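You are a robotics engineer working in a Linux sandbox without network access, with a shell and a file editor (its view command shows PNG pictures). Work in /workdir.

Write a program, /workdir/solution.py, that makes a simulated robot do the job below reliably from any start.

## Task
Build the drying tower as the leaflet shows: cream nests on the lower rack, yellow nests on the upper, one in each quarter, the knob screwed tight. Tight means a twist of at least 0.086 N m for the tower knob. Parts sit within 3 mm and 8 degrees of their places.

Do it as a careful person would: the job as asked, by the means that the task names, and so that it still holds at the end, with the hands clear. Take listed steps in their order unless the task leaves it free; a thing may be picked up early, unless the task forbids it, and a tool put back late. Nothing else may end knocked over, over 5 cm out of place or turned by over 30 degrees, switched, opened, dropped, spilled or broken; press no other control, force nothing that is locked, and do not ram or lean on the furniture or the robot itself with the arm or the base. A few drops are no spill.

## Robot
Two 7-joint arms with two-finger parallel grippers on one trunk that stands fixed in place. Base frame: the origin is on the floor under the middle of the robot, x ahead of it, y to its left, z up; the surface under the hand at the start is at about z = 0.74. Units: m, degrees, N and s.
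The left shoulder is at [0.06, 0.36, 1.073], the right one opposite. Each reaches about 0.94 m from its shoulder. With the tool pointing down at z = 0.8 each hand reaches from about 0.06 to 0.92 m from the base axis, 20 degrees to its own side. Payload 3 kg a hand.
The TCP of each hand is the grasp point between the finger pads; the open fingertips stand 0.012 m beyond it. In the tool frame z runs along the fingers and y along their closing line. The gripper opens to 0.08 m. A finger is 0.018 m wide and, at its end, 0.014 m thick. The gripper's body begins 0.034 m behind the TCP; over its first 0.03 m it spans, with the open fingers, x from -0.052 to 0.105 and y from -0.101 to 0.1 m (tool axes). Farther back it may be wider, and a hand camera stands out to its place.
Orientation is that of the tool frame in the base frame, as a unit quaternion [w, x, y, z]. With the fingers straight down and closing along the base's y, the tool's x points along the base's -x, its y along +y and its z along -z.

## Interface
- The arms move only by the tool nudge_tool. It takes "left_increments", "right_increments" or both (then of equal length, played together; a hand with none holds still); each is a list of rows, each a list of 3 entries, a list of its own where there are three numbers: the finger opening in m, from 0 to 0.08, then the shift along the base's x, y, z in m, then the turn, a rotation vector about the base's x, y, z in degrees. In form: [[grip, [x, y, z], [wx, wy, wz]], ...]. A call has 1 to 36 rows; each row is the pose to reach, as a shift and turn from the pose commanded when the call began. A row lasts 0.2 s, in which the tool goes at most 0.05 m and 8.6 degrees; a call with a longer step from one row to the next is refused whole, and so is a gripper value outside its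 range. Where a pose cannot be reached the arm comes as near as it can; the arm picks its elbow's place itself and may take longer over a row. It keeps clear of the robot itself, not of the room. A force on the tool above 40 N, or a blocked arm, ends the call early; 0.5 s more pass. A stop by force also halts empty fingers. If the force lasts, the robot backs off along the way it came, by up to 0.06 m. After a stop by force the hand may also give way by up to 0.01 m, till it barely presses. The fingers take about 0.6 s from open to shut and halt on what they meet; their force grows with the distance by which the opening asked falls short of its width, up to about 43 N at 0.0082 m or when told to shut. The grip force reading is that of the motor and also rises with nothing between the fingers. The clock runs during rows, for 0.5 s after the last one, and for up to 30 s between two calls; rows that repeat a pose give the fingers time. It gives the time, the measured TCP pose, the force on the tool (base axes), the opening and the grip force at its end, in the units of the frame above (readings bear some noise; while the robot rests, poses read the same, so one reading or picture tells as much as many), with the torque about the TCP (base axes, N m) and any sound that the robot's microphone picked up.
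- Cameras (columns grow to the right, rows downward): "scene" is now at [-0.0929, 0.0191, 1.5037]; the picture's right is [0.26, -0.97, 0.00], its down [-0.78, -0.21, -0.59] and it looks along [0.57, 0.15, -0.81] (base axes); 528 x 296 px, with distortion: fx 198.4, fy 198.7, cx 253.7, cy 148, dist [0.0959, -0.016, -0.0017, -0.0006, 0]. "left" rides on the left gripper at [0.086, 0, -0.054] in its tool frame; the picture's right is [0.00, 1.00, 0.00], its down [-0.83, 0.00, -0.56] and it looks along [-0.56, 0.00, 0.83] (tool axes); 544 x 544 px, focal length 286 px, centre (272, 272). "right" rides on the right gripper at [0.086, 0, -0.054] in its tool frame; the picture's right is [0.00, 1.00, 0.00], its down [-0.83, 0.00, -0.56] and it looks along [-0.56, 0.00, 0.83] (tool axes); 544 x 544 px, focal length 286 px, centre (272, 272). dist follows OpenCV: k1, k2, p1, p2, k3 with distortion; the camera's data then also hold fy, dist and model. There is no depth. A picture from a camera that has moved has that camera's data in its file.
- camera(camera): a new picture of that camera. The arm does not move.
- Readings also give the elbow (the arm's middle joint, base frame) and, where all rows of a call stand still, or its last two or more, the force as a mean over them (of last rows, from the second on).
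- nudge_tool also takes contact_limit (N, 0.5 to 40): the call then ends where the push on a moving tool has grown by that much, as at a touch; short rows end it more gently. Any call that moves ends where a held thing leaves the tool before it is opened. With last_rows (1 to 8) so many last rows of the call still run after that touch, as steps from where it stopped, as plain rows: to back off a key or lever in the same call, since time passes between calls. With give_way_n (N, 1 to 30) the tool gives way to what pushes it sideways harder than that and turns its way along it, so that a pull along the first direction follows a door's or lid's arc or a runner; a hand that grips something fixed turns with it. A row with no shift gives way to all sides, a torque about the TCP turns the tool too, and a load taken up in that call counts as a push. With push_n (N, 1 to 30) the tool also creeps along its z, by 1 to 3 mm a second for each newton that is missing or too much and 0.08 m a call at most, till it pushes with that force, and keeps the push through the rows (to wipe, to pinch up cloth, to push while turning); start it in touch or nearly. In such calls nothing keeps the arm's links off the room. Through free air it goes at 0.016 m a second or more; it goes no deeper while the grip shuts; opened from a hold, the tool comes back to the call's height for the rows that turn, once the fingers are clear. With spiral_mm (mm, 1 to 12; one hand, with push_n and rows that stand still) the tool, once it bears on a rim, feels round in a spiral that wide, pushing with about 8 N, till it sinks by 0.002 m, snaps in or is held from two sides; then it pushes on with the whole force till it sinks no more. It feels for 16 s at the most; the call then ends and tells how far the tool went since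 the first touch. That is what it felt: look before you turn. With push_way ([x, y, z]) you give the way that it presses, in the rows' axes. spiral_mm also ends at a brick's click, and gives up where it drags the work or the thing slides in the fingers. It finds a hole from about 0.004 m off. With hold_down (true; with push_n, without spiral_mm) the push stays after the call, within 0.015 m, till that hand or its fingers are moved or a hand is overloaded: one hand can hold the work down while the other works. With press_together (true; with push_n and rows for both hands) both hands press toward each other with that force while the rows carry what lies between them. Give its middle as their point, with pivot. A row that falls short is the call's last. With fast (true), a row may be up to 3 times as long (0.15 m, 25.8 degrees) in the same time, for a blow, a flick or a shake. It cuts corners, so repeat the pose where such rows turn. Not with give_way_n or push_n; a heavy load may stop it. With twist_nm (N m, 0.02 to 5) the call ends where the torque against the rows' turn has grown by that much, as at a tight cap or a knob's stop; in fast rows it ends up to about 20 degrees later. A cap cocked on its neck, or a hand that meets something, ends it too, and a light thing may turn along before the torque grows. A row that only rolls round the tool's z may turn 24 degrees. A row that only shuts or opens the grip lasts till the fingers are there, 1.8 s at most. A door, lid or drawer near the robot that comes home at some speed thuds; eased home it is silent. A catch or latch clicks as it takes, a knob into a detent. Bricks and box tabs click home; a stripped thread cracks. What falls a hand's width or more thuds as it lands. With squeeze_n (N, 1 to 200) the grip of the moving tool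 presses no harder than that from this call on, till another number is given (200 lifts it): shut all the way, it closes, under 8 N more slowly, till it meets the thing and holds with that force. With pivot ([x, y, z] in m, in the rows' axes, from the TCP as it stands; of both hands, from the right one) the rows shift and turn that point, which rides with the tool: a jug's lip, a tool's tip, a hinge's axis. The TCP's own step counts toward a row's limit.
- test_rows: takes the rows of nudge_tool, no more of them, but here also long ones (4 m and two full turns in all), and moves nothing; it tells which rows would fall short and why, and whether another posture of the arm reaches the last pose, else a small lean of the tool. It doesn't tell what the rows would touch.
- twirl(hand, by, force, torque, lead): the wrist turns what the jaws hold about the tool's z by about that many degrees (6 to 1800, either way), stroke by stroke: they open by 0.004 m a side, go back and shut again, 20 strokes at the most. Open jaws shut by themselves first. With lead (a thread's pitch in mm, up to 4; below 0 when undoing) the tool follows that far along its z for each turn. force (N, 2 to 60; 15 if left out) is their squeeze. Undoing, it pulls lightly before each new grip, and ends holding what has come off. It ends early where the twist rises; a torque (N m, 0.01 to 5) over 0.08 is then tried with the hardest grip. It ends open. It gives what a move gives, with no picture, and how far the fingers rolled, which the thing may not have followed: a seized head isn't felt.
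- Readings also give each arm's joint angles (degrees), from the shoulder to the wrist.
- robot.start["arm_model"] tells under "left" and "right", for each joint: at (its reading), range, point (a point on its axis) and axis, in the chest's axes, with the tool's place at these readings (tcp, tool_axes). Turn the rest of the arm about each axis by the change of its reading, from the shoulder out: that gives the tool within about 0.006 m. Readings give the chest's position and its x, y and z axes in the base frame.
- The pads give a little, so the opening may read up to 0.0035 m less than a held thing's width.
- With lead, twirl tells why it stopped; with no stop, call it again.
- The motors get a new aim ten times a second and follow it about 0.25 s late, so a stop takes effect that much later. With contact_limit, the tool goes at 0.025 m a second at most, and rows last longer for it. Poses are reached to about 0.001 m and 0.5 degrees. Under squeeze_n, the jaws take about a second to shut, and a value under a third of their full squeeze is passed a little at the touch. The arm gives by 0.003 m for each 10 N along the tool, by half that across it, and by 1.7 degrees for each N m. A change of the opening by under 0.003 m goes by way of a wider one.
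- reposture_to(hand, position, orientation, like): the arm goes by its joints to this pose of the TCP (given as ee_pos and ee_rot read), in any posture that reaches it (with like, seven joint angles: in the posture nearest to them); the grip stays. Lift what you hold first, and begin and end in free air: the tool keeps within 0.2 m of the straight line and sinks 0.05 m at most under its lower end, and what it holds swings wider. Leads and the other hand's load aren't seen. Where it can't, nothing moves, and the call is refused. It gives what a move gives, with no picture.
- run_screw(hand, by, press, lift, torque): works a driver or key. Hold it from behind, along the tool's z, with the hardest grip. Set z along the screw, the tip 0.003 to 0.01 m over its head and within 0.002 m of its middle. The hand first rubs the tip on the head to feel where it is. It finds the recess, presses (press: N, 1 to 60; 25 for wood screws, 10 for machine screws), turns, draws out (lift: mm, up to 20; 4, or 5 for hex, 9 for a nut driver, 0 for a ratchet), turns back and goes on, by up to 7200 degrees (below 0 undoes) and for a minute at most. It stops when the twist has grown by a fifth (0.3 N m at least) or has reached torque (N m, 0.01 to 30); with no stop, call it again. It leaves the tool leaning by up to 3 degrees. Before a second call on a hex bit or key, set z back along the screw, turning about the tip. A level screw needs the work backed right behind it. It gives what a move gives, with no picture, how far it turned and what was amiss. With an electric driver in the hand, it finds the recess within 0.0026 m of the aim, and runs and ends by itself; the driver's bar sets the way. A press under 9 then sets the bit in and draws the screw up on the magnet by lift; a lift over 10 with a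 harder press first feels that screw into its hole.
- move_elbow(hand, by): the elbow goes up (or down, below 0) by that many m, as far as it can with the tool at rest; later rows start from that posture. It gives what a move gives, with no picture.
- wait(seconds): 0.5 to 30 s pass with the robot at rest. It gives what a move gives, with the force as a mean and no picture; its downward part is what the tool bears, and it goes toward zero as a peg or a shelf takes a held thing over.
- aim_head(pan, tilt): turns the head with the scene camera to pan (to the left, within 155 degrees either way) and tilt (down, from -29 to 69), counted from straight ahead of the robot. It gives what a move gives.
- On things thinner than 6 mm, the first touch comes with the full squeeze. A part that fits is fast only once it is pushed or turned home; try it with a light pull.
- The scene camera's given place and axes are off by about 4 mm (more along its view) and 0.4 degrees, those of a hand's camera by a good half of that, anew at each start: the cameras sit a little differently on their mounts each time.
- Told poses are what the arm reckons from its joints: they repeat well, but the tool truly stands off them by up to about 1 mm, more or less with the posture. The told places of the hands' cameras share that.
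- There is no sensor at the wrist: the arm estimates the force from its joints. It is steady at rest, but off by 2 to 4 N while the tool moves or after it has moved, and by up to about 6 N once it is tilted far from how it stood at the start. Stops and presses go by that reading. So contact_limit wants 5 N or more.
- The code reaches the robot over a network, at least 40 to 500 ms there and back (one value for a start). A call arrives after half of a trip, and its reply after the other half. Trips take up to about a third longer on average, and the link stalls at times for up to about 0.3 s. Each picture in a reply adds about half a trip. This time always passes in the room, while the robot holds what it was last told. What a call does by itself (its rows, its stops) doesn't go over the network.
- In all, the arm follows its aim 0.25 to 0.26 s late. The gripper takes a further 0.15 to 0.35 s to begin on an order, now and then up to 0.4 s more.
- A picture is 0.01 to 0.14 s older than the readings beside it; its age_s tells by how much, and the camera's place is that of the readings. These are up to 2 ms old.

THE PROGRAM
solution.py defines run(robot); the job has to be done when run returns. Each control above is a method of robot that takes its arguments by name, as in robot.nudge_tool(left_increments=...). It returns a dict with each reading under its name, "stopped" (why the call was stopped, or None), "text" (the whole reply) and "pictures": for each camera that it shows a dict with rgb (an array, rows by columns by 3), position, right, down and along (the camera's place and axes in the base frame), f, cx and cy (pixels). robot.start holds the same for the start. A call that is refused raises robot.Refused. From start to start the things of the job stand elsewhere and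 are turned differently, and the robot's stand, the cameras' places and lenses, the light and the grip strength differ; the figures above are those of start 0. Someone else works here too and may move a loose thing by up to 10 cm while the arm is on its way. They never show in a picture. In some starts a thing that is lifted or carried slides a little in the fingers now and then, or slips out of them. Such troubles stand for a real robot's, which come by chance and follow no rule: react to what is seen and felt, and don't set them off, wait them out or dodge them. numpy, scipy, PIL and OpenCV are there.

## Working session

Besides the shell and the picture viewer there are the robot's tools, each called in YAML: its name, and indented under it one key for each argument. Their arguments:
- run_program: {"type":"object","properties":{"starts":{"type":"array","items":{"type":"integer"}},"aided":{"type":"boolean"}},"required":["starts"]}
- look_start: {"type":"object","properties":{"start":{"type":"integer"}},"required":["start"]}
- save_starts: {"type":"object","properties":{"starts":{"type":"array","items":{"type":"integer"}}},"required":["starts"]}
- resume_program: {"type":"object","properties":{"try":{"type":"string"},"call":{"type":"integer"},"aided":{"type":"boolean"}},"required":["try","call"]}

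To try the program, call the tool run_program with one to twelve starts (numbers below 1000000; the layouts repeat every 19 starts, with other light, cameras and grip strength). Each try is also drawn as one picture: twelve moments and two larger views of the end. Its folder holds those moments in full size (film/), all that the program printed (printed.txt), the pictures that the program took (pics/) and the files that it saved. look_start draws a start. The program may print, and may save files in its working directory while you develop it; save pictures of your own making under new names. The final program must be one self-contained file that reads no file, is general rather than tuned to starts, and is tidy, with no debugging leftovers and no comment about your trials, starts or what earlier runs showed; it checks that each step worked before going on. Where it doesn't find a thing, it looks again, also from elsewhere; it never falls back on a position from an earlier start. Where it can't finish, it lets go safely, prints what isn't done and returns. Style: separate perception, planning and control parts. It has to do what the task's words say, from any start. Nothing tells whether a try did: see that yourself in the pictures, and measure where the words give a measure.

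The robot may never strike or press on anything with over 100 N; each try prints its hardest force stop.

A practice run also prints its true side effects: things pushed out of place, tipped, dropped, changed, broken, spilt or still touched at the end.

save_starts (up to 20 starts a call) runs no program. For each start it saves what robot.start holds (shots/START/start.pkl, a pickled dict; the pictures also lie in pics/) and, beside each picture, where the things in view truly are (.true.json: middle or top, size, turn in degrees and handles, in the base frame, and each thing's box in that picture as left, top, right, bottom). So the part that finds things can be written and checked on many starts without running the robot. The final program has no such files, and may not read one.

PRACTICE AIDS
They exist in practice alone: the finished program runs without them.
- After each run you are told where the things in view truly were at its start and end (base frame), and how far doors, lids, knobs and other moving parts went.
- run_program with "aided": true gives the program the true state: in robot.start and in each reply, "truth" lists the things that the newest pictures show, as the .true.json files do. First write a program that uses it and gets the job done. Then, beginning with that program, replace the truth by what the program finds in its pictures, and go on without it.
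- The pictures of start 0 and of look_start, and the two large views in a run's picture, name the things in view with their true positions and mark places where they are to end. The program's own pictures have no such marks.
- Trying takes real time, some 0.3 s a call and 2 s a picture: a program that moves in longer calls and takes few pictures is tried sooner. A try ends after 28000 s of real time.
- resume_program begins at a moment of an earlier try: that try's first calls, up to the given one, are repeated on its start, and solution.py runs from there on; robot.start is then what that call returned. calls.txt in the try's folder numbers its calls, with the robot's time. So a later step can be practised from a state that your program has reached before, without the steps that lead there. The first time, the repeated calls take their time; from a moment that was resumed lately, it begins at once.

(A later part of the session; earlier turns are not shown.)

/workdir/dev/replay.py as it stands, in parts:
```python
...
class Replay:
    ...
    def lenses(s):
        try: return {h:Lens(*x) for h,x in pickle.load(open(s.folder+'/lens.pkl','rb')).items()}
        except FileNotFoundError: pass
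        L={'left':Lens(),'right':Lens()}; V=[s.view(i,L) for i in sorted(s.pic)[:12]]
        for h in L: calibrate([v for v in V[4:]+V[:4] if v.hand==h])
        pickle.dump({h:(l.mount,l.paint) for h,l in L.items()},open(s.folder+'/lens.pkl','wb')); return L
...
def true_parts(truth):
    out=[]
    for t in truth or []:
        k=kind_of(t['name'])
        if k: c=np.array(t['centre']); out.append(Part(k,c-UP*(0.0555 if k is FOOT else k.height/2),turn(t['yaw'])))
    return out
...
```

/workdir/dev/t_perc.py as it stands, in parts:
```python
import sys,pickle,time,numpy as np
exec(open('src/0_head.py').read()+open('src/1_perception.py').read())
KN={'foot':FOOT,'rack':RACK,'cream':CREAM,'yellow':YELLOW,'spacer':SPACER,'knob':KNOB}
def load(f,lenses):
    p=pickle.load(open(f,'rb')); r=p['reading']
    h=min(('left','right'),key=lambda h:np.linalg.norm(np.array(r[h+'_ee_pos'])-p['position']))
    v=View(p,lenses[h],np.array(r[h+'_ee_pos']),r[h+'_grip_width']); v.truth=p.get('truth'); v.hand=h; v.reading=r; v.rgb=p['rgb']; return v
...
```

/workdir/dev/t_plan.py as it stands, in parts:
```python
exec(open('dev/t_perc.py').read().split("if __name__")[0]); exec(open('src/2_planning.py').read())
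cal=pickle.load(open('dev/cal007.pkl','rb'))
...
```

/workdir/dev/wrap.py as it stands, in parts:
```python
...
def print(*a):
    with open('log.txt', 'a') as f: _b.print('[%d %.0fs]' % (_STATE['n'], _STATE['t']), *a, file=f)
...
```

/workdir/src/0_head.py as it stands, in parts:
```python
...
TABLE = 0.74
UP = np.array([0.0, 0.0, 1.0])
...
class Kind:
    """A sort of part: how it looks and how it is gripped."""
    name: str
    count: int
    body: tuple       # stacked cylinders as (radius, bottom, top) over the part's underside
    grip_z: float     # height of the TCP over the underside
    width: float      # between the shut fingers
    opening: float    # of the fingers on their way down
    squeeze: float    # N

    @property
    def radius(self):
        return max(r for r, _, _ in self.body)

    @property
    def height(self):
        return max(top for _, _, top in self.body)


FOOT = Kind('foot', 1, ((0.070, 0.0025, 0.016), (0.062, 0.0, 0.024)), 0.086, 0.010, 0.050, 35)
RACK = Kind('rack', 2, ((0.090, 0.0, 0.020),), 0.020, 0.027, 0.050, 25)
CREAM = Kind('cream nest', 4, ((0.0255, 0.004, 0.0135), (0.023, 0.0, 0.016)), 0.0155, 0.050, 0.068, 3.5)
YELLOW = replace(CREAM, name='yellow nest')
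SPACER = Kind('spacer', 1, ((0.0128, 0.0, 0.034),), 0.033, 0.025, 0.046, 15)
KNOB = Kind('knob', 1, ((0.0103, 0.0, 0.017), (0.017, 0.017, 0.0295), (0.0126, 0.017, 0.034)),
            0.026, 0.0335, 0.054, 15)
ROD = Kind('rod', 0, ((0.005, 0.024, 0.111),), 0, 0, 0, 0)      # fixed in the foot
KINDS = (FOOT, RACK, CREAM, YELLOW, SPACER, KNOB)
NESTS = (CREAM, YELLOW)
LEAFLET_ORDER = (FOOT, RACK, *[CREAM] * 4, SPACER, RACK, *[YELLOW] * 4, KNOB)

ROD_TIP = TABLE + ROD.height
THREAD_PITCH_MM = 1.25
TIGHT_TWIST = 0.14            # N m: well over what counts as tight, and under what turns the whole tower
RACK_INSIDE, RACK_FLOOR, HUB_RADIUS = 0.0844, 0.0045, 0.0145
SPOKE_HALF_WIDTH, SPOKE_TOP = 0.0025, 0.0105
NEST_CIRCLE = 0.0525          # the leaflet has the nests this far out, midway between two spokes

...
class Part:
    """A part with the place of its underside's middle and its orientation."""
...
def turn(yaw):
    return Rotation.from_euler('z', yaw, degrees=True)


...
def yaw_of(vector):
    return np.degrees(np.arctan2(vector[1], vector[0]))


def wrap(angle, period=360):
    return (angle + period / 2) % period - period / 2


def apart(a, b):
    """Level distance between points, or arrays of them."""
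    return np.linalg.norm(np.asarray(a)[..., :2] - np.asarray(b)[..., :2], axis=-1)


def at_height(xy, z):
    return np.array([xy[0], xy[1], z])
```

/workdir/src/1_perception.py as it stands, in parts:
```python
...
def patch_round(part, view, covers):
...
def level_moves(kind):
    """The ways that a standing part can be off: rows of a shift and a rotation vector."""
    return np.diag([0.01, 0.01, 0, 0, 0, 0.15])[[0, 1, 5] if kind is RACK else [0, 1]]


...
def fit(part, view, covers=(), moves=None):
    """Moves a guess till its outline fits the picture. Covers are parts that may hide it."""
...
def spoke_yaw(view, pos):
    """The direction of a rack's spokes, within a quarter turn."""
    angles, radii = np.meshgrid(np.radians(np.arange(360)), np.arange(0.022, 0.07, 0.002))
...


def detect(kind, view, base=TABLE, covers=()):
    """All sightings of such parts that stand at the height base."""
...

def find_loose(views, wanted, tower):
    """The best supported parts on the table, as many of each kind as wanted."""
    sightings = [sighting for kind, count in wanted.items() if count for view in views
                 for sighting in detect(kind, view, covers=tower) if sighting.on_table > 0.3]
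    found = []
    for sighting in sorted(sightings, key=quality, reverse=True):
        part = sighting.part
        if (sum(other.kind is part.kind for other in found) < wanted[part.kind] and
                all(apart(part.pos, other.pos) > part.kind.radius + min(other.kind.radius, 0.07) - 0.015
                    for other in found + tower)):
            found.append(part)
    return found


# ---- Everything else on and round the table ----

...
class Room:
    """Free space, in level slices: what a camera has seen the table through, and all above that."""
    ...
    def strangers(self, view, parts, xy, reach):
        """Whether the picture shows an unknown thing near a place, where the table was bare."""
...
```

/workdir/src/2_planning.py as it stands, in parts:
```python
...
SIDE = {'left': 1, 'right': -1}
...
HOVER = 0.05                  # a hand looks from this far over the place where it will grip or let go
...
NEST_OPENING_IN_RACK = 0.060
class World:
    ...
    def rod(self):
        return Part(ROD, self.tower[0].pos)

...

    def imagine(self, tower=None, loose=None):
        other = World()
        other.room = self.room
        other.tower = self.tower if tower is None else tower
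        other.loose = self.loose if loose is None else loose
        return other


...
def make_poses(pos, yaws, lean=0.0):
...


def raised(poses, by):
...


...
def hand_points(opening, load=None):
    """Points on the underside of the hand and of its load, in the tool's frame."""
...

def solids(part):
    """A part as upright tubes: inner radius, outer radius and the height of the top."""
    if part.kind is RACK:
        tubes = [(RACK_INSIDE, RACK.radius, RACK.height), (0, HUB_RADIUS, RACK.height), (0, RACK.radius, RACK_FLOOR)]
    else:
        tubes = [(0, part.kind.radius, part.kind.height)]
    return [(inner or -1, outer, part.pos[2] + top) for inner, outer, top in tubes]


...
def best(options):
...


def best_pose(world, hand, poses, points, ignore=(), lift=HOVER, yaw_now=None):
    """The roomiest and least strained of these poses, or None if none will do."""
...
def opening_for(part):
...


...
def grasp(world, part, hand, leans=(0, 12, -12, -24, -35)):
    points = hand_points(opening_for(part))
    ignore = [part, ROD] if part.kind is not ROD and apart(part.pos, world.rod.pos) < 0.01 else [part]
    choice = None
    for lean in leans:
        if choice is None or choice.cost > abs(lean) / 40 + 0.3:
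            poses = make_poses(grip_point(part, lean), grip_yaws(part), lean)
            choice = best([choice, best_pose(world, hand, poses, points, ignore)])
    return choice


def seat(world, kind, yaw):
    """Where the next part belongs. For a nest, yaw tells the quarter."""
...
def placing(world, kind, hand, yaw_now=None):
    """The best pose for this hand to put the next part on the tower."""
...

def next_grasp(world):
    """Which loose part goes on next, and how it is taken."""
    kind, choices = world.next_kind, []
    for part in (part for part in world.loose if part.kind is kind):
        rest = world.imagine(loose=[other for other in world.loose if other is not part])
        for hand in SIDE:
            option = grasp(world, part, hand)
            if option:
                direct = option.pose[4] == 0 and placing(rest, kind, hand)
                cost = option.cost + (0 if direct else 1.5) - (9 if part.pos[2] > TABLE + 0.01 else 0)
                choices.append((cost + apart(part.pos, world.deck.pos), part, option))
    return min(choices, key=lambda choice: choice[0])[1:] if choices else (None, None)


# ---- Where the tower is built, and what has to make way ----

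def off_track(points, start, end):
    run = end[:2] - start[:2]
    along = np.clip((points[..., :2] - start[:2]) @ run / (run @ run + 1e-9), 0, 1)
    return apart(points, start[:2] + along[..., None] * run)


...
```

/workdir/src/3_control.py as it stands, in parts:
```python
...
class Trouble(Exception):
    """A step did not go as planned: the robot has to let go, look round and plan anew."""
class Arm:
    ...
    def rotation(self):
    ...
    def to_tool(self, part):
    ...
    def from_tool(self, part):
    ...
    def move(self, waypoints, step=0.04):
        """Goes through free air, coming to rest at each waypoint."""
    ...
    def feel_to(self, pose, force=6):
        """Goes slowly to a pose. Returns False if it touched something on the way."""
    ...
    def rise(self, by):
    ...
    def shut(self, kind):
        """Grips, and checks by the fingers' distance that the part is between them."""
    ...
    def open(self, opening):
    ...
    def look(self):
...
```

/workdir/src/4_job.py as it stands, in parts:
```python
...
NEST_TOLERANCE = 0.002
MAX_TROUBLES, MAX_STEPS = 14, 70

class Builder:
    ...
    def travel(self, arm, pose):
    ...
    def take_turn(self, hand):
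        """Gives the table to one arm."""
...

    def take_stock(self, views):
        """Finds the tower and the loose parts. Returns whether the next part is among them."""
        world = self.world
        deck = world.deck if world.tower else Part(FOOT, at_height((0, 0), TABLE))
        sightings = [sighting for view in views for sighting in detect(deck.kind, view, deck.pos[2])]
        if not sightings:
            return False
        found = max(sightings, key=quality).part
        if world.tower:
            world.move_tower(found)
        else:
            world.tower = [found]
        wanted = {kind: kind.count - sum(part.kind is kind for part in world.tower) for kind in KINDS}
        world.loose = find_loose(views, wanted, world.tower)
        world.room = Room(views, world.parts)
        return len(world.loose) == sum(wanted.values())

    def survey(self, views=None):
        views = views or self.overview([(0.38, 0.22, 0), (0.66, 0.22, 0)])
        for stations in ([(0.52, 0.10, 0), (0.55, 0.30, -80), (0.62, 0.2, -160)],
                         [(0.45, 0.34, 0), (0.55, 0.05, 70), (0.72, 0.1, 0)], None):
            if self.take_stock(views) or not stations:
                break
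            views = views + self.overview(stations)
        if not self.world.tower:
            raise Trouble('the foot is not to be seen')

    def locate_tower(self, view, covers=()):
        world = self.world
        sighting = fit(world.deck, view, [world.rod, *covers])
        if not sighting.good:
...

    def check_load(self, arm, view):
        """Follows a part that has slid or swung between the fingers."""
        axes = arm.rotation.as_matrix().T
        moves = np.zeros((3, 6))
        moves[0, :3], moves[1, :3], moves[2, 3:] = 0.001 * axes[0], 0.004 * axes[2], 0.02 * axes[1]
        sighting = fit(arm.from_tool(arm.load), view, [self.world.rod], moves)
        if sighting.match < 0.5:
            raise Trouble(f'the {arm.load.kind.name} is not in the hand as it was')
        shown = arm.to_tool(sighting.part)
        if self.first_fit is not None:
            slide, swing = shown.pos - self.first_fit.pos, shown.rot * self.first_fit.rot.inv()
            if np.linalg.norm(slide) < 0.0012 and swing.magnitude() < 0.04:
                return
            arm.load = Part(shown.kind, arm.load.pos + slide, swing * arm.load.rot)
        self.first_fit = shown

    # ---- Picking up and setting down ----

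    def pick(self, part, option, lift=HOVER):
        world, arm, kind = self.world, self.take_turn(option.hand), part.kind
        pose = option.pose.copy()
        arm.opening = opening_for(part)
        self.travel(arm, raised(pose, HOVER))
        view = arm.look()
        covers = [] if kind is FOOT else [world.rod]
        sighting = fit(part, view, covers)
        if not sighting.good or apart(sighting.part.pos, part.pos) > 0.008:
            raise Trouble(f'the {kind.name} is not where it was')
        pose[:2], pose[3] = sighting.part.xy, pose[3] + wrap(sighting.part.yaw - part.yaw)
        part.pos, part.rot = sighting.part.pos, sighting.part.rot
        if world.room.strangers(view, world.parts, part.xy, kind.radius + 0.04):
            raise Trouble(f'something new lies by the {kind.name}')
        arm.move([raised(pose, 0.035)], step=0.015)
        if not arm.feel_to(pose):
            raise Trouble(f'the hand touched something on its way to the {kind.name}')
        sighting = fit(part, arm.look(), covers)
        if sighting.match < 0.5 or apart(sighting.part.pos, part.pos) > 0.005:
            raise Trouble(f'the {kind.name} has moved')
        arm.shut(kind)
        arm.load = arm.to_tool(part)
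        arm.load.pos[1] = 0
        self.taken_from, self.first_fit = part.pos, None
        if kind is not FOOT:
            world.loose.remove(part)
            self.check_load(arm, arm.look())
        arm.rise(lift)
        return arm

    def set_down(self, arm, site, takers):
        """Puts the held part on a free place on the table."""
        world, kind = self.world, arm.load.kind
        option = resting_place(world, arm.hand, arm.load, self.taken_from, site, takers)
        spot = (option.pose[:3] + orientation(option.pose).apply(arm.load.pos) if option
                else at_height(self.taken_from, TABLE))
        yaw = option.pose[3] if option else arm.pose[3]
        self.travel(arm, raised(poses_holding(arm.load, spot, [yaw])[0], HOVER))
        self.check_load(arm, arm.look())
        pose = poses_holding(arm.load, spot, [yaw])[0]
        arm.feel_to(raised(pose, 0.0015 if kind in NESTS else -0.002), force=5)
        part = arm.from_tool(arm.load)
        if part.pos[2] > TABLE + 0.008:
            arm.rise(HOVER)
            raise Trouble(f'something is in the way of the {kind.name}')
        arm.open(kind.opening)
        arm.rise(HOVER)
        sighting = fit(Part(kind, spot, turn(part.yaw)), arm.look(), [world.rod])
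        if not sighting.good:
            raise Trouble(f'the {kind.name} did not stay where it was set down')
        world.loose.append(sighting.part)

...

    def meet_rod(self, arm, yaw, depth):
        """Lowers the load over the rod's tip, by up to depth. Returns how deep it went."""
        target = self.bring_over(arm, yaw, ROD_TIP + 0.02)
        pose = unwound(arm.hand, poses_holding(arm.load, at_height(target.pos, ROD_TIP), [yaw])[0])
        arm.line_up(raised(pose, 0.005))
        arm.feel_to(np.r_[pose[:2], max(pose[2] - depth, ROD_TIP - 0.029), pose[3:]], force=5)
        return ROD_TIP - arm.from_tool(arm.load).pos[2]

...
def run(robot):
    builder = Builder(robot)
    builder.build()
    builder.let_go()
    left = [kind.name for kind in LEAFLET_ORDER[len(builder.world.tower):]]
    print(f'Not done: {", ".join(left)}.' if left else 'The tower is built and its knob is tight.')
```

View /tmp/m.png

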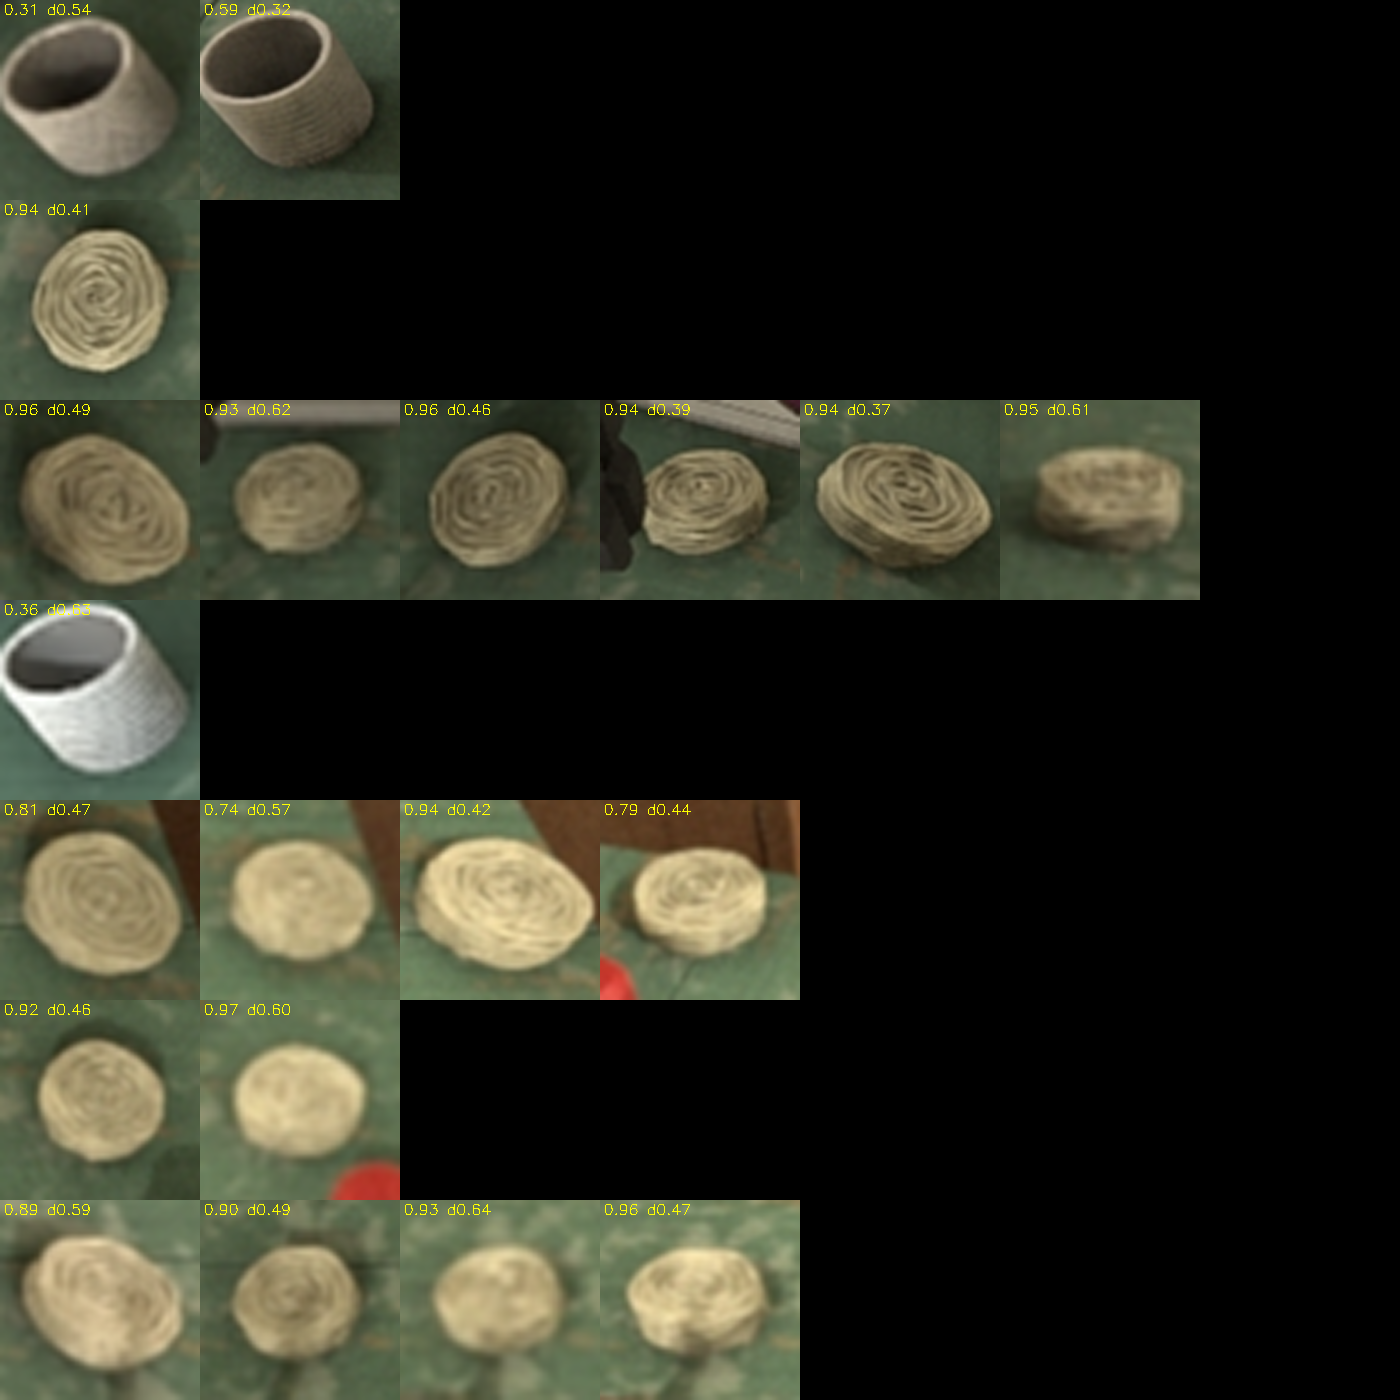

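```bash
cd /workdir && python3 - <<'EOF'
import re
def sub(f,a,b):
    s=open(f).read(); assert s.count(a)==1,(f,a,s.count(a)); open(f,'w').write(s.replace(a,b))
def between(f,a,b,new):
    s=open(f).read(); i=s.index(a); j=s.index(b,i); open(f,'w').write(s[:i]+new+s[j:])
P='src/1_perception.py'; L='src/2_planning.py'; C='src/3_control.py'; J='src/4_job.py'
between(P,'def find_loose(','# ---- Everything else','''def support(part, views, covers):
    """How well a part matches in all pictures that should show it, the nearer and fuller counting more."""
    sightings = [fit(part, view, covers) for view in views if patch_round(part, view, covers).seen > 0.4]
    weights = [sighting.seen ** 4 / sighting.distance ** 2 for sighting in sightings]
    matches = [sighting.match * (apart(sighting.part.pos, part.pos) < 0.015) for sighting in sightings]
    return np.dot(matches, weights) / sum(weights) if sum(weights) else 0.0


def confirmed(sightings, views, covers):
    """The parts that the other pictures bear out, best first."""
    parts = []
    for sighting in sorted(sightings, key=quality, reverse=True):
        part = sighting.part
        if all(other.kind is not part.kind or np.linalg.norm(other.pos - part.pos) > 0.018 for other in parts):
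            parts.append(part)
    rated = sorted(((support(part, views, covers), part) for part in parts), key=lambda pair: -pair[0])
    return [part for rating, part in rated if rating > 0.68]


def find_on_table(kind, views, covers):
    sightings = [sighting for view in views for sighting in detect(kind, view, covers=covers)]
    return confirmed([sighting for sighting in sightings if sighting.on_table > 0.3], views, covers)


def find_in_rack(kind, rack, views, covers):
    sightings = [sighting for view in views for sighting in detect(kind, view, rack.pos[2] + RACK_FLOOR, covers)]
    inside = RACK_INSIDE - kind.radius + 0.008
    return confirmed([sighting for sighting in sightings if apart(sighting.part.pos, rack.pos) < inside], views, covers)


def find_on_rod(kind, rod, lowest, views):
    """A part that sits or hangs on the rod, not under the height lowest; or None."""
    moves, found = np.vstack([level_moves(kind) / 4, [0, 0, 0.01, 0, 0, 0]]), []
    for view, z in product(views, np.arange(lowest, ROD_TIP + 0.005, 0.012)):
        pos = at_height(rod.pos, z)
        sighting = fit(Part(kind, pos, turn(spoke_yaw(view, pos) if kind is RACK else 0)), view, [rod], moves)
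        if sighting.good and apart(sighting.part.pos, pos) < 0.012 and sighting.part.pos[2] > lowest - 0.008:
            found.append(sighting)
    return next(iter(confirmed(found, views, [rod])), None)


''')
between(L,'    @property\n    def next_kind','    def imagine','''    @property
    def missing(self):
        """The kinds of part that the tower still lacks, in the leaflet's order."""
        kinds = list(LEAFLET_ORDER)
        for part in self.tower:
            kinds.remove(part.kind)
        return kinds

    @property
    def next_kind(self):
        return next(iter(self.missing), None)

    def on_rod(self, part):
        return apart(part.pos, self.rod.pos) < 0.015 and part.kind is not FOOT

    def on_deck(self, part):
        return apart(part.pos, self.rod.pos) < RACK_INSIDE and part.pos[2] > self.deck.pos[2]

    def move_tower(self, deck):
        """Takes over a new measurement of the deck for the whole tower and what lies on it."""
        old = replace(self.deck)
        swing = turn(wrap(deck.yaw - old.yaw, 90))
        for part in self.tower + [part for part in self.loose if self.on_deck(part)]:
            part.pos = at_height(deck.xy, old.pos[2]) + swing.apply(part.pos - old.pos)
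        self.deck.rot = swing * old.rot

''')
sub(L,"    ignore = [part, ROD] if part.kind is not ROD and apart(part.pos, world.rod.pos) < 0.01 else [part]\n","    ignore = [part, ROD] if world.on_rod(part) or part.kind is FOOT else [part]\n")
between(L,'def next_grasp(','# ---- Where the tower is built','''def next_grasp(world):
    """Which loose part goes on next, and how it is taken."""
    kind, choices = world.next_kind, []
    for part, hand in product([part for part in world.loose if part.kind is kind], SIDE):
        rest = world.imagine(loose=[other for other in world.loose if other is not part])
        upright = placing(rest, kind, hand) and grasp(world, part, hand, leans=(0,))
        option = upright or grasp(world, part, hand)
        if option:
            cost = option.cost + (0 if upright else 1.5) - (9 if world.on_deck(part) else 0)
            choices.append((cost + apart(part.pos, world.deck.pos), part, option))
    return min(choices, key=lambda choice: choice[0])[1:] if choices else (None, None)


def nest_viewpoint(world, nest, hand, yaw_now):
    """A pose over a nest on the tower, turned so that the rod does not hide it."""
    yaws = yaw_of(nest.xy - world.deck.xy) + np.array([-40, 40])
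    poses = make_poses(at_height(nest.pos, max(nest.pos[2] + 0.07, ROD_TIP - 0.012)), yaws)
    return best_pose(world, hand, poses, hand_points(NEST_OPENING_IN_RACK), lift=0, yaw_now=yaw_now)


''')
between(J,'    def take_stock(','    def survey(','''    def find_tower(self, views):
        world = self.world
        kind, base = (world.deck.kind, world.deck.pos[2]) if world.tower else (FOOT, TABLE)
        sightings = [sighting for view in views for sighting in detect(kind, view, base)
                     if kind is FOOT or apart(sighting.part.pos, world.deck.pos) < 0.12]
        if sightings:
            deck = max(sightings, key=quality).part
            world.tower = world.tower or [deck]
            world.move_tower(deck)
        return bool(sightings)

    def take_stock(self, views):
        """Finds the tower and the loose parts. Returns whether all are there."""
        world = self.world
        if not self.find_tower(views):
            return False
        world.tower = [part for part in world.tower if part not in world.deck_nests]
        world.loose = []

        def admit(parts):
            for part in parts:
                wanted = world.missing.count(part.kind) > sum(other.kind is part.kind for other in world.loose)
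                if wanted and not any(overlap(part, other) for other in world.loose + world.tower):
                    world.loose.append(part)

        kinds = [kind for kind in KINDS if kind in world.missing]
        for kind in kinds:
            admit(find_on_table(kind, views, world.tower + [world.rod]))
        for rack in [part for part in [world.deck] + world.loose if part.kind is RACK]:
            for kind in (kind for kind in kinds if kind is not RACK):
                admit(find_in_rack(kind, rack, views, [world.rod]))
        for kind in kinds:
            if kind not in NESTS and world.missing.count(kind) > sum(part.kind is kind for part in world.loose):
                admit(filter(None, [find_on_rod(kind, world.rod, world.stack_top, views)]))
        world.room = Room(views, world.parts)
        print('stock', [(part.kind.name[:3], *part.pos.round(3).tolist()) for part in world.loose])
        return len(world.loose) == len(world.missing)

''')
sub(L,'def solids(part):','''def overlap(a, b):
    """Whether two sightings must be of the same thing."""
    if (a.kind is RACK) != (b.kind is RACK):
        small, rack = (b, a) if a.kind is RACK else (a, b)
        return small.pos[2] < rack.pos[2] + 0.002 and abs(a.pos[2] - b.pos[2]) < 0.003 and apart(a.pos, b.pos) < 0.07
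    return abs(a.pos[2] - b.pos[2]) < 0.012 and apart(a.pos, b.pos) < a.kind.radius + b.kind.radius - 0.015


def solids(part):''')
between(J,'    def check_load(','    # ---- Picking up','''    def check_load(self, arm, view):
        """Follows a part that has slid or swung between the fingers."""
        kind, axes = arm.load.kind, arm.rotation.as_matrix().T
        moves = np.zeros((3, 6))
        moves[0, :3], moves[1, :3], moves[2, 3:] = -0.004 * UP, 0.001 * axes[0], 0.02 * axes[1]
        sighting = fit(arm.from_tool(arm.load), view, [self.world.rod], moves[:1] if kind in NESTS else moves)
        if sighting.match < 0.5:
            raise Trouble(f'the {kind.name} is not in the hand as it was')
        shown = arm.to_tool(sighting.part)
        if self.first_fit is not None:
            slide, swing = shown.pos - self.first_fit.pos, shown.rot * self.first_fit.rot.inv()
            print(f'   in hand {kind.name} {(slide * 1000).round(1)} {np.degrees(swing.magnitude()):.1f} m{sighting.match:.2f}')
            if np.linalg.norm(slide) < 0.0015 and swing.magnitude() < 0.05:
                return
            arm.load = Part(kind, arm.load.pos + slide, swing * arm.load.rot)
        self.first_fit = shown

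''')
between(J,'    def pick(','    def set_down(','''    def reach_for(self, part, option):
        """Brings the open fingers round a part, correcting its place on the way."""
        world, arm, kind = self.world, self.take_turn(option.hand), part.kind
        pose = option.pose.copy()
        arm.opening = opening_for(part)
        self.travel(arm, raised(pose, HOVER))
        view = arm.look()
        covers = [] if kind is FOOT else [world.rod]
        sighting = fit(part, view, covers)
        if not sighting.good or apart(sighting.part.pos, part.pos) > 0.014:
            raise Trouble(f'the {kind.name} is not where it was')
        pose[:2], pose[3] = sighting.part.xy, pose[3] + wrap(sighting.part.yaw - part.yaw)
        part.pos, part.rot = sighting.part.pos, sighting.part.rot
        if world.room.strangers(view, world.parts, part.xy, kind.radius + 0.04):
            raise Trouble(f'something new lies by the {kind.name}')
        arm.move([raised(pose, 0.035)], step=0.015)
        if not arm.feel_to(pose):
            raise Trouble(f'the hand touched something on its way to the {kind.name}')
        sighting = fit(part, arm.look(), covers)
        if sighting.match < 0.5 or apart(sighting.part.pos, part.pos) > 0.005:
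            raise Trouble(f'the {kind.name} has moved')
        return arm

    def pick(self, part, option, lift=HOVER):
        arm = self.reach_for(part, option)
        arm.shut(part.kind)
        arm.load = arm.to_tool(part)
        arm.load.pos[1] = 0
        self.taken_from, self.first_fit = part.pos, None
        if part.kind is not FOOT:
            self.world.loose.remove(part)
            self.check_load(arm, arm.look())
        arm.rise(max(lift, ROD_TIP + 0.02 - part.pos[2]) if self.world.on_rod(part) else lift)
        return arm

''')
between(J,'        view = arm.look()\n        self.locate_tower(view)\n        target = seat(world, kind, yaw)\n','    def meet_rod(','''        world.loose.append(target)
        self.inspect_nest(target, arm.hand)

    def inspect_nest(self, nest, hand=None):
        """Measures a nest on the tower from near by, and counts it as done if it lies in its place."""
        world = self.world
        option = best(nest_viewpoint(world, nest, side, self.arms[side].pose[3]) for side in ([hand] if hand else SIDE))
        if option is None:
            raise Trouble(f'the {nest.kind.name} cannot be seen from near by')
        arm = self.take_turn(option.hand)
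        self.travel(arm, option.pose)
        view = arm.look()
        self.locate_tower(view)
        sighting = fit(nest, view, [world.rod])
        if not sighting.good:
            raise Trouble(f'the {nest.kind.name} does not lie flat in its quarter')
        nest.pos = sighting.part.pos
        place = seat(world, nest.kind, yaw_of(nest.xy - world.deck.xy))
        print(f'The {nest.kind.name} lies {apart(nest.pos, place.pos) * 1000:.1f} mm from its place.')
        if apart(nest.pos, place.pos) < NEST_TOLERANCE:
            world.loose.remove(nest)
            world.tower.append(nest)

''')
sub(J,"    def survey(self, views=None):\n","    def survey(self, views=None):\n")
sub(J,"            raise Trouble('the foot is not to be seen')\n","""            raise Trouble('the foot is not to be seen')
        for part in list(self.world.loose):
            if self.world.on_deck(part) and part.kind is self.world.deck_colour:
                self.inspect_nest(part)
""")
sub(L,"    @property\n    def stack_top","""    @property
    def deck_colour(self):
        return (None, CREAM, YELLOW)[sum(part.kind is RACK for part in self.tower)]

    @property
    def stack_top""")
sub(J,"    left = [kind.name for kind in LEAFLET_ORDER[len(builder.world.tower):]]","    left = [kind.name for kind in builder.world.missing]")
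sub(J,"MAX_TROUBLES, MAX_STEPS = 14, 70","MAX_TROUBLES, MAX_STEPS = 4, 70")
sub('src/0_head.py',"0.068, 3.5)","0.068, 3)")
EOF
dev/mk.sh dev; cat > /tmp/t.py <<'EOF'
exec(open('dev/replay.py').read())
import time
np.set_printoptions(legacy='1.25')
for name,calls in (('009_start0',range(0,34)),('009_start0',range(204,220)),('009_start5',range(145,161)),('009_start10',range(337,360))):
    R=Replay('runs/'+name); L=R.lenses()
    V=[R.view(i,L) for i in R.pic if i in calls][:12]
    B=Builder(R); T=true_parts(sum((v.truth for v in V),[]))
    if calls[0]: B.world.tower=[[t for t in T if t.kind is FOOT][0],[t for t in T if t.kind is RACK and t.pos[2]>0.755][0]]
    t=time.time(); print(name,len(V),B.take_stock(V),time.time()-t)
    print([round(min(np.linalg.norm(p.pos-t.pos) for t in T if t.kind is p.kind)*1000) for p in B.world.loose])
EOF
python3 /tmp/t.py
```

```text
1509 solution.py
stock [('rac', 0.406, 0.355, 0.74), ('rac', 0.641, 0.331, 0.74), ('cre', 0.722, 0.037, 0.74), ('cre', 0.438, 0.047, 0.74), ('cre', 0.369, -0.07, 0.74), ('cre', 0.559, -0.091, 0.74), ('yel', 0.637, -0.182, 0.74), ('yel', 0.796, -0.126, 0.74), ('yel', 0.472, -0.064, 0.74), ('yel', 0.372, -0.238, 0.74), ('spa', 0.485, 0.209, 0.74), ('kno', 0.333, 0.095, 0.74)]
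009_start0 11 True 26.627480506896973
[3, 2, 1, 1, 1, 1, 1, 1, 1, 1, 0, 2]
stock [('rac', 0.406, 0.35, 0.74), ('cre', 0.438, 0.047, 0.74), ('yel', 0.637, -0.181, 0.74), ('yel', 0.472, -0.064, 0.74), ('yel', 0.795, -0.126, 0.74), ('yel', 0.372, -0.238, 0.74), ('spa', 0.485, 0.208, 0.74), ('kno', 0.333, 0.09, 0.74), ('cre', 0.609, 0.123, 0.768), ('cre', 0.538, 0.129, 0.768), ('cre', 0.534, 0.051, 0.768)]
009_start0 4 True 8.307632207870483
[4, 1, 1, 2, 0, 1, 1, 5, 5, 1, 1]
stock [('rac', 0.793, 0.341, 0.74), ('cre', 0.772, -0.263, 0.74), ('cre', 0.718, -0.074, 0.74), ('cre', 0.51, -0.286, 0.74), ('yel', 0.677, -0.185, 0.74), ('yel', 0.594, -0.155, 0.74), ('yel', 0.508, -0.187, 0.74), ('yel', 0.819, -0.148, 0.74), ('spa', 0.51, 0.147, 0.74), ('kno', 0.545, 0.073, 0.74), ('cre', 0.622, 0.077, 0.768)]
009_start5 4 True 9.245227813720703
[1, 1, 0, 2, 1, 0, 1, 1, 1, 1, 1]
stock [('rac', 0.773, 0.463, 0.74), ('cre', 0.766, 0.02, 0.74), ('cre', 0.768, 0.161, 0.74), ('cre', 0.736, -0.061, 0.74), ('yel', 0.524, -0.12, 0.74), ('yel', 0.674, 0.016, 0.74), ('yel', 0.603, -0.08, 0.74), ('yel', 0.753, -0.155, 0.74), ('spa', 0.457, 0.262, 0.74), ('kno', 0.475, 0.149, 0.74), ('cre', 0.557, 0.169, 0.768)]
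009_start10 5 True 11.524304151535034
[1, 2, 2, 1, 0, 1, 2, 2, 1, 1, 1]
```

run_program:
  starts: [0,10,8,14,15,1]
  aided: true

```text
start 0: the program ran to its end; ended at 776 s after 341 calls; force stops 0; side effects: none; picture: runs/010_start0/film.png
truly, at the start (base frame, m): tower foot middle [0.574, 0.09, 0.796], turned -101.0 degrees; pink mesh rack middle [0.408, 0.353, 0.75], turned -90.0 degrees; cream steamed nest middle [0.369, -0.069, 0.748], turned 12.0 degrees; cream steamed nest middle [0.559, -0.09, 0.748], turned 50.0 degrees; cream steamed nest middle [0.437, 0.047, 0.748], turned -3.0 degrees; cream steamed nest middle [0.722, 0.038, 0.748], turned -102.0 degrees; pink mesh rack middle [0.642, 0.33, 0.75], turned -68.0 degrees; yellow steamed nest middle [0.471, -0.063, 0.748], turned -176.0 degrees; yellow steamed nest middle [0.371, -0.237, 0.748], turned 54.0 degrees; yellow steamed nest middle [0.636, -0.181, 0.748], turned -101.0 degrees; yellow steamed nest middle [0.795, -0.126, 0.748], turned 15.0 degrees; bamboo spacer middle [0.485, 0.209, 0.757], turned 74.0 degrees; tower knob middle [0.335, 0.094, 0.757], turned -47.0 degrees; sunflower oil bottle middle [0.858, -0.5, 0.936], turned -80.0 degrees; lid middle [0.638, -0.6, 0.888], turned -90.0 degrees; sample tin middle [0.638, -0.6, 0.84], turned -90.0 degrees
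truly, at the end (base frame, m): pink mesh rack middle [0.571, 0.091, 0.828], turned -93.0 degrees; cream steamed nest middle [0.532, 0.055, 0.776], turned 13.0 degrees; cream steamed nest middle [0.535, 0.129, 0.776], turned 62.0 degrees; pink mesh rack middle [0.571, 0.09, 0.774], turned -93.0 degrees; yellow steamed nest middle [0.611, 0.126, 0.83], turned 145.0 degrees; yellow steamed nest middle [0.606, 0.051, 0.83], turned 66.0 degrees; yellow steamed nest middle [0.535, 0.13, 0.83], turned -29.0 degrees; yellow steamed nest middle [0.532, 0.055, 0.83], turned 2.0 degrees; tower knob middle [0.572, 0.091, 0.855], turned -65.0 degrees; slotted ribbon die middle [0.44, 0.58, 0.747], turned -60.0 degrees; lid middle [0.638, -0.6, 0.888], turned -90.0 degrees; ribbed sleeve middle [0.55, 0.58, 0.759], turned -90.0 degrees; brass noodle die middle [0.4, 0.66, 0.747], turned -90.0 degrees; sample tin middle [0.638, -0.6, 0.84], turned -90.0 degrees; pipe barrel middle [0.62, 0.67, 0.792], turned -90.0 degrees; lock ring middle [0.4, 0.75, 0.748], turned -90.0 degrees
troubles 1 | [341 776s] The tower is built and its knob is tight. | cpu 58

start 10: the program ran to its end; ended at 1170 s after 584 calls; force stops 0; side effects: none; picture: runs/010_start10/film.png
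truly, at the start (base frame, m): tower foot middle [0.628, 0.185, 0.796], turned -12.0 degrees; pink mesh rack middle [0.518, 0.468, 0.75], turned -94.0 degrees; cream steamed nest middle [0.488, -0.002, 0.748], turned -26.0 degrees; cream steamed nest middle [0.764, 0.02, 0.748], turned 64.0 degrees; cream steamed nest middle [0.687, -0.078, 0.748], turned -68.0 degrees; cream steamed nest middle [0.768, 0.163, 0.748], turned -135.0 degrees; pink mesh rack middle [0.772, 0.464, 0.75], turned -81.0 degrees; yellow steamed nest middle [0.576, 0.023, 0.748], turned 158.0 degrees; yellow steamed nest middle [0.524, -0.12, 0.748], turned -53.0 degrees; yellow steamed nest middle [0.673, 0.016, 0.748], turned -102.0 degrees; yellow steamed nest middle [0.751, -0.155, 0.748], turned 176.0 degrees; bamboo spacer middle [0.457, 0.263, 0.757], turned -104.0 degrees; tower knob middle [0.475, 0.15, 0.757], turned 3.0 degrees; slotted ribbon die middle [0.54, 0.63, 0.747], turned -60.0 degrees; ribbed sleeve middle [0.65, 0.63, 0.759], turned -90.0 degrees; brass noodle die middle [0.5, 0.71, 0.747], turned -90.0 degrees
truly, at the end (base frame, m): tower foot middle [0.591, 0.132, 0.796], turned -12.0 degrees; pink mesh rack middle [0.592, 0.132, 0.774], turned -90.0 degrees; cream steamed nest middle [0.555, 0.094, 0.776], turned 13.0 degrees; pink mesh rack middle [0.591, 0.132, 0.828], turned -90.0 degrees; yellow steamed nest middle [0.556, 0.169, 0.83], turned -124.0 degrees; yellow steamed nest middle [0.628, 0.094, 0.83], turned -9.0 degrees; yellow steamed nest middle [0.63, 0.169, 0.83], turned -3.0 degrees; yellow steamed nest middle [0.555, 0.095, 0.83], turned -19.0 degrees; slotted ribbon die middle [0.54, 0.63, 0.747], turned -60.0 degrees; lid middle [0.738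, -0.55, 0.888], turned -90.0 degrees; brass noodle die middle [0.5, 0.71, 0.747], turned -90.0 degrees; sample tin middle [0.738, -0.55, 0.84], turned -90.0 degrees; ribbed sleeve middle [0.65, 0.63, 0.759], turned -90.0 degrees
troubles 5 | [584 1170s] Not done: knob. | cpu 110

start 8: the program ran to its end; ended at 774 s after 401 calls; force stops 0; side effects: none; picture: runs/010_start8/film.png
truly, at the start (base frame, m): tower foot middle [0.63, 0.0, 0.796], turned -112.0 degrees; pink mesh rack middle [0.58, 0.251, 0.75], turned -86.0 degrees; cream steamed nest middle [0.485, -0.141, 0.748], turned -21.0 degrees; cream steamed nest middle [0.631, -0.361, 0.748], turned -119.0 degrees; cream steamed nest middle [0.712, -0.258, 0.748], turned -91.0 degrees; cream steamed nest middle [0.774, -0.028, 0.748], turned 15.0 degrees; pink mesh rack middle [0.793, 0.205, 0.75], turned 5.0 degrees; yellow steamed nest middle [0.647, -0.161, 0.748], turned 168.0 degrees; yellow steamed nest middle [0.529, -0.242, 0.748], turned 177.0 degrees; yellow steamed nest middle [0.783, -0.196, 0.748], turned 84.0 degrees; yellow steamed nest middle [0.905, -0.299, 0.748], turned 74.0 degrees; bamboo spacer middle [0.488, -0.057, 0.757], turned 37.0 degrees; tower knob middle [0.636, -0.276, 0.757], turned -138.0 degrees
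truly, at the end (base frame, m): tower foot middle [0.63, 0.0, 0.796], turned -112.0 degrees; pink mesh rack middle [0.63, 0.0, 0.774], turned -90.0 degrees; cream steamed nest middle [0.593, -0.037, 0.776], turned 176.0 degrees; cream steamed nest middle [0.668, -0.037, 0.776], turned 172.0 degrees; cream steamed nest middle [0.591, 0.037, 0.776], turned 40.0 degrees; pink mesh rack middle [0.63, 0.0, 0.828], turned 1.0 degrees; yellow steamed nest middle [0.594, 0.037, 0.83], turned -127.0 degrees; yellow steamed nest middle [0.668, -0.036, 0.83], turned 103.0 degrees; yellow steamed nest middle [0.667, 0.038, 0.83], turned 70.0 degrees; yellow steamed nest middle [0.905, -0.299, 0.748], turned 74.0 degrees; tower knob middle [0.636, -0.276, 0.757], turned -138.0 degrees
troubles 5 | [401 774s] Not done: yellow nest, knob. | cpu 70

start 14: the program ran to its end; ended at 823 s after 380 calls; force stops 0; side effects: none; picture: runs/010_start14/film.png
truly, at the start (base frame, m): tower foot middle [0.592, 0.154, 0.796], turned -85.0 degrees; pink mesh rack middle [0.477, 0.462, 0.75], turned -85.0 degrees; cream steamed nest middle [0.438, -0.099, 0.748], turned -74.0 degrees; cream steamed nest middle [0.577, -0.102, 0.748], turned -154.0 degrees; cream steamed nest middle [0.646, -0.2, 0.748], turned 3.0 degrees; cream steamed nest middle [0.751, -0.019, 0.748], turned -87.0 degrees; pink mesh rack middle [0.692, 0.405, 0.75], turned -86.0 degrees; yellow steamed nest middle [0.471, -0.009, 0.748], turned 107.0 degrees; yellow steamed nest middle [0.462, 0.128, 0.748], turned 81.0 degrees; yellow steamed nest middle [0.742, 0.087, 0.748], turned -173.0 degrees; yellow steamed nest middle [0.779, -0.168, 0.748], turned -93.0 degrees; bamboo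 spacer middle [0.726, 0.246, 0.757], turned 152.0 degrees; tower knob middle [0.454, 0.227, 0.757], turned 23.0 degrees
truly, at the end (base frame, m): tower foot middle [0.59, 0.129, 0.796], turned -85.0 degrees; pink mesh rack middle [0.477, 0.462, 0.75], turned -85.0 degrees; cream steamed nest middle [0.626, 0.093, 0.776], turned 162.0 degrees; cream steamed nest middle [0.552, 0.166, 0.776], turned -86.0 degrees; cream steamed nest middle [0.552, 0.092, 0.776], turned -55.0 degrees; cream steamed nest middle [0.627, 0.168, 0.776], turned -72.0 degrees; pink mesh rack middle [0.59, 0.129, 0.774], turned -90.0 degrees; yellow steamed nest middle [0.471, -0.009, 0.748], turned 107.0 degrees; yellow steamed nest middle [0.462, 0.128, 0.748], turned 81.0 degrees; yellow steamed nest middle [0.742, 0.087, 0.748], turned -173.0 degrees; yellow steamed nest middle [0.779, -0.168, 0.748], turned -93.0 degrees; bamboo spacer middle [0.747, 0.348, 0.753], turned 152.0 degrees; tower knob middle [0.454, 0.227, 0.757], turned 23.0 degrees; lid middle [0.688, -0.55, 0.888], turned -90.0 degrees; slotted ribbon die middle [0.49, 0.63, 0.747], turned -60.0 degrees; sample tin middle [0.688, -0.55, 0.84], turned -90.0 degrees
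troubles 5 | [380 823s] Not done: spacer, rack, yellow nest, yellow nest, yellow nest, yellow nest, knob. | cpu 168

start 15: the program ran to its end; ended at 961 s after 518 calls; force stops 0; side effects: none; picture: runs/010_start15/film.png
truly, at the start (base frame, m): tower foot middle [0.726, 0.096, 0.796], turned 170.0 degrees; pink mesh rack middle [0.524, 0.42, 0.75], turned -94.0 degrees; cream steamed nest middle [0.727, -0.04, 0.748], turned -96.0 degrees; cream steamed nest middle [0.676, -0.166, 0.748], turned 97.0 degrees; cream steamed nest middle [0.658, -0.254, 0.748], turned -60.0 degrees; cream steamed nest middle [0.592, 0.195, 0.748], turned 134.0 degrees; pink mesh rack middle [0.753, 0.356, 0.75], turned -88.0 degrees; yellow steamed nest middle [0.611, -0.047, 0.748], turned -110.0 degrees; yellow steamed nest middle [0.588, -0.136, 0.748], turned 38.0 degrees; yellow steamed nest middle [0.75, -0.137, 0.748], turned -7.0 degrees; yellow steamed nest middle [0.868, -0.157, 0.748], turned -68.0 degrees; bamboo spacer middle [0.585, 0.046, 0.757], turned 173.0 degrees; tower knob middle [0.513, -0.152, 0.757], turned -126.0 degrees; ribbed sleeve middle [0.65, 0.58, 0.759], turned -90.0 degrees; slotted ribbon die middle [0.54, 0.58, 0.747], turned -60.0 degrees; lid middle [0.738, -0.6, 0.888], turned -90.0 degrees
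truly, at the end (base frame, m): tower foot middle [0.57, 0.07, 0.796], turned 170.0 degrees; pink mesh rack middle [0.57, 0.07, 0.828], turned -91.0 degrees; cream steamed nest middle [0.534, 0.108, 0.776], turned -79.0 degrees; cream steamed nest middle [0.532, 0.033, 0.776], turned 88.0 degrees; pink mesh rack middle [0.57, 0.07, 0.774], turned -91.0 degrees; yellow steamed nest middle [0.535, 0.108, 0.83], turned -84.0 degrees; yellow steamed nest middle [0.607, 0.032, 0.83], turned -58.0 degrees; yellow steamed nest middle [0.608, 0.107, 0.83], turned -22.0 degrees; yellow steamed nest middle [0.868, -0.157, 0.748], turned -68.0 degrees; tower knob middle [0.513, -0.152, 0.757], turned -126.0 degrees; leaflet middle [0.971, 0.113, 0.873], turned -92.0 degrees; slotted ribbon die middle [0.54, 0.58, 0.747], turned -60.0 degrees; ribbed sleeve middle [0.65, 0.58, 0.759], turned -90.0 degrees; lid middle [0.958, -0.5, 1.067], turned -80.0 degrees
troubles 3 |  | cpu 105

start 1: the program ran to its end; ended at 357 s after 153 calls; force stops 0; side effects: none; picture: runs/010_start1/film.png
truly, at the start (base frame, m): tower foot middle [0.474, 0.124, 0.796], turned -100.0 degrees; pink mesh rack middle [0.335, 0.395, 0.75], turned 100.0 degrees; cream steamed nest middle [0.374, -0.079, 0.748], turned 109.0 degrees; cream steamed nest middle [0.672, 0.143, 0.748], turned 85.0 degrees; cream steamed nest middle [0.357, -0.19, 0.748], turned -151.0 degrees; cream steamed nest middle [0.472, -0.188, 0.748], turned 34.0 degrees; pink mesh rack middle [0.569, 0.389, 0.75], turned -86.0 degrees; yellow steamed nest middle [0.561, -0.082, 0.748], turned 17.0 degrees; yellow steamed nest middle [0.328, 0.164, 0.748], turned 155.0 degrees; yellow steamed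 nest middle [0.646, 0.013, 0.748], turned -51.0 degrees; yellow steamed nest middle [0.692, -0.133, 0.748], turned 122.0 degrees; bamboo spacer middle [0.328, 0.024, 0.757], turned -100.0 degrees; tower knob middle [0.535, -0.002, 0.757], turned -150.0 degrees; lid middle [0.808, -0.45, 1.067], turned -80.0 degrees; sunflower oil bottle middle [0.808, -0.45, 0.936], turned -80.0 degrees; slotted ribbon die middle [0.39, 0.63, 0.747], turned -60.0 degrees
truly, at the end (base frame, m): tower foot middle [0.474, 0.124, 0.796], turned -100.0 degrees; pink mesh rack middle [0.335, 0.395, 0.75], turned 100.0 degrees; cream steamed nest middle [0.511, 0.161, 0.776], turned 65.0 degrees; cream steamed nest middle [0.647, 0.192, 0.748], turned 75.0 degrees; cream steamed nest middle [0.357, -0.19, 0.748], turned -151.0 degrees; cream steamed nest middle [0.436, 0.16, 0.776], turned 112.0 degrees; pink mesh rack middle [0.474, 0.123, 0.774], turned -89.0 degrees; yellow steamed nest middle [0.561, -0.082, 0.748], turned 17.0 degrees; yellow steamed nest middle [0.328, 0.164, 0.748], turned 155.0 degrees; yellow steamed nest middle [0.646, 0.013, 0.748], turned -51.0 degrees; yellow steamed nest middle [0.692, -0.133, 0.748], turned 122.0 degrees; bamboo spacer middle [0.328, 0.024, 0.757], turned -100.0 degrees; tower knob middle [0.535, -0.002, 0.757], turned -150.0 degrees; lid middle [0.588, -0.55, 0.888], turned -90.0 degrees; sample tin middle [0.588, -0.55, 0.84], turned -90.0 degrees
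troubles 2 |  | cpu 67
```

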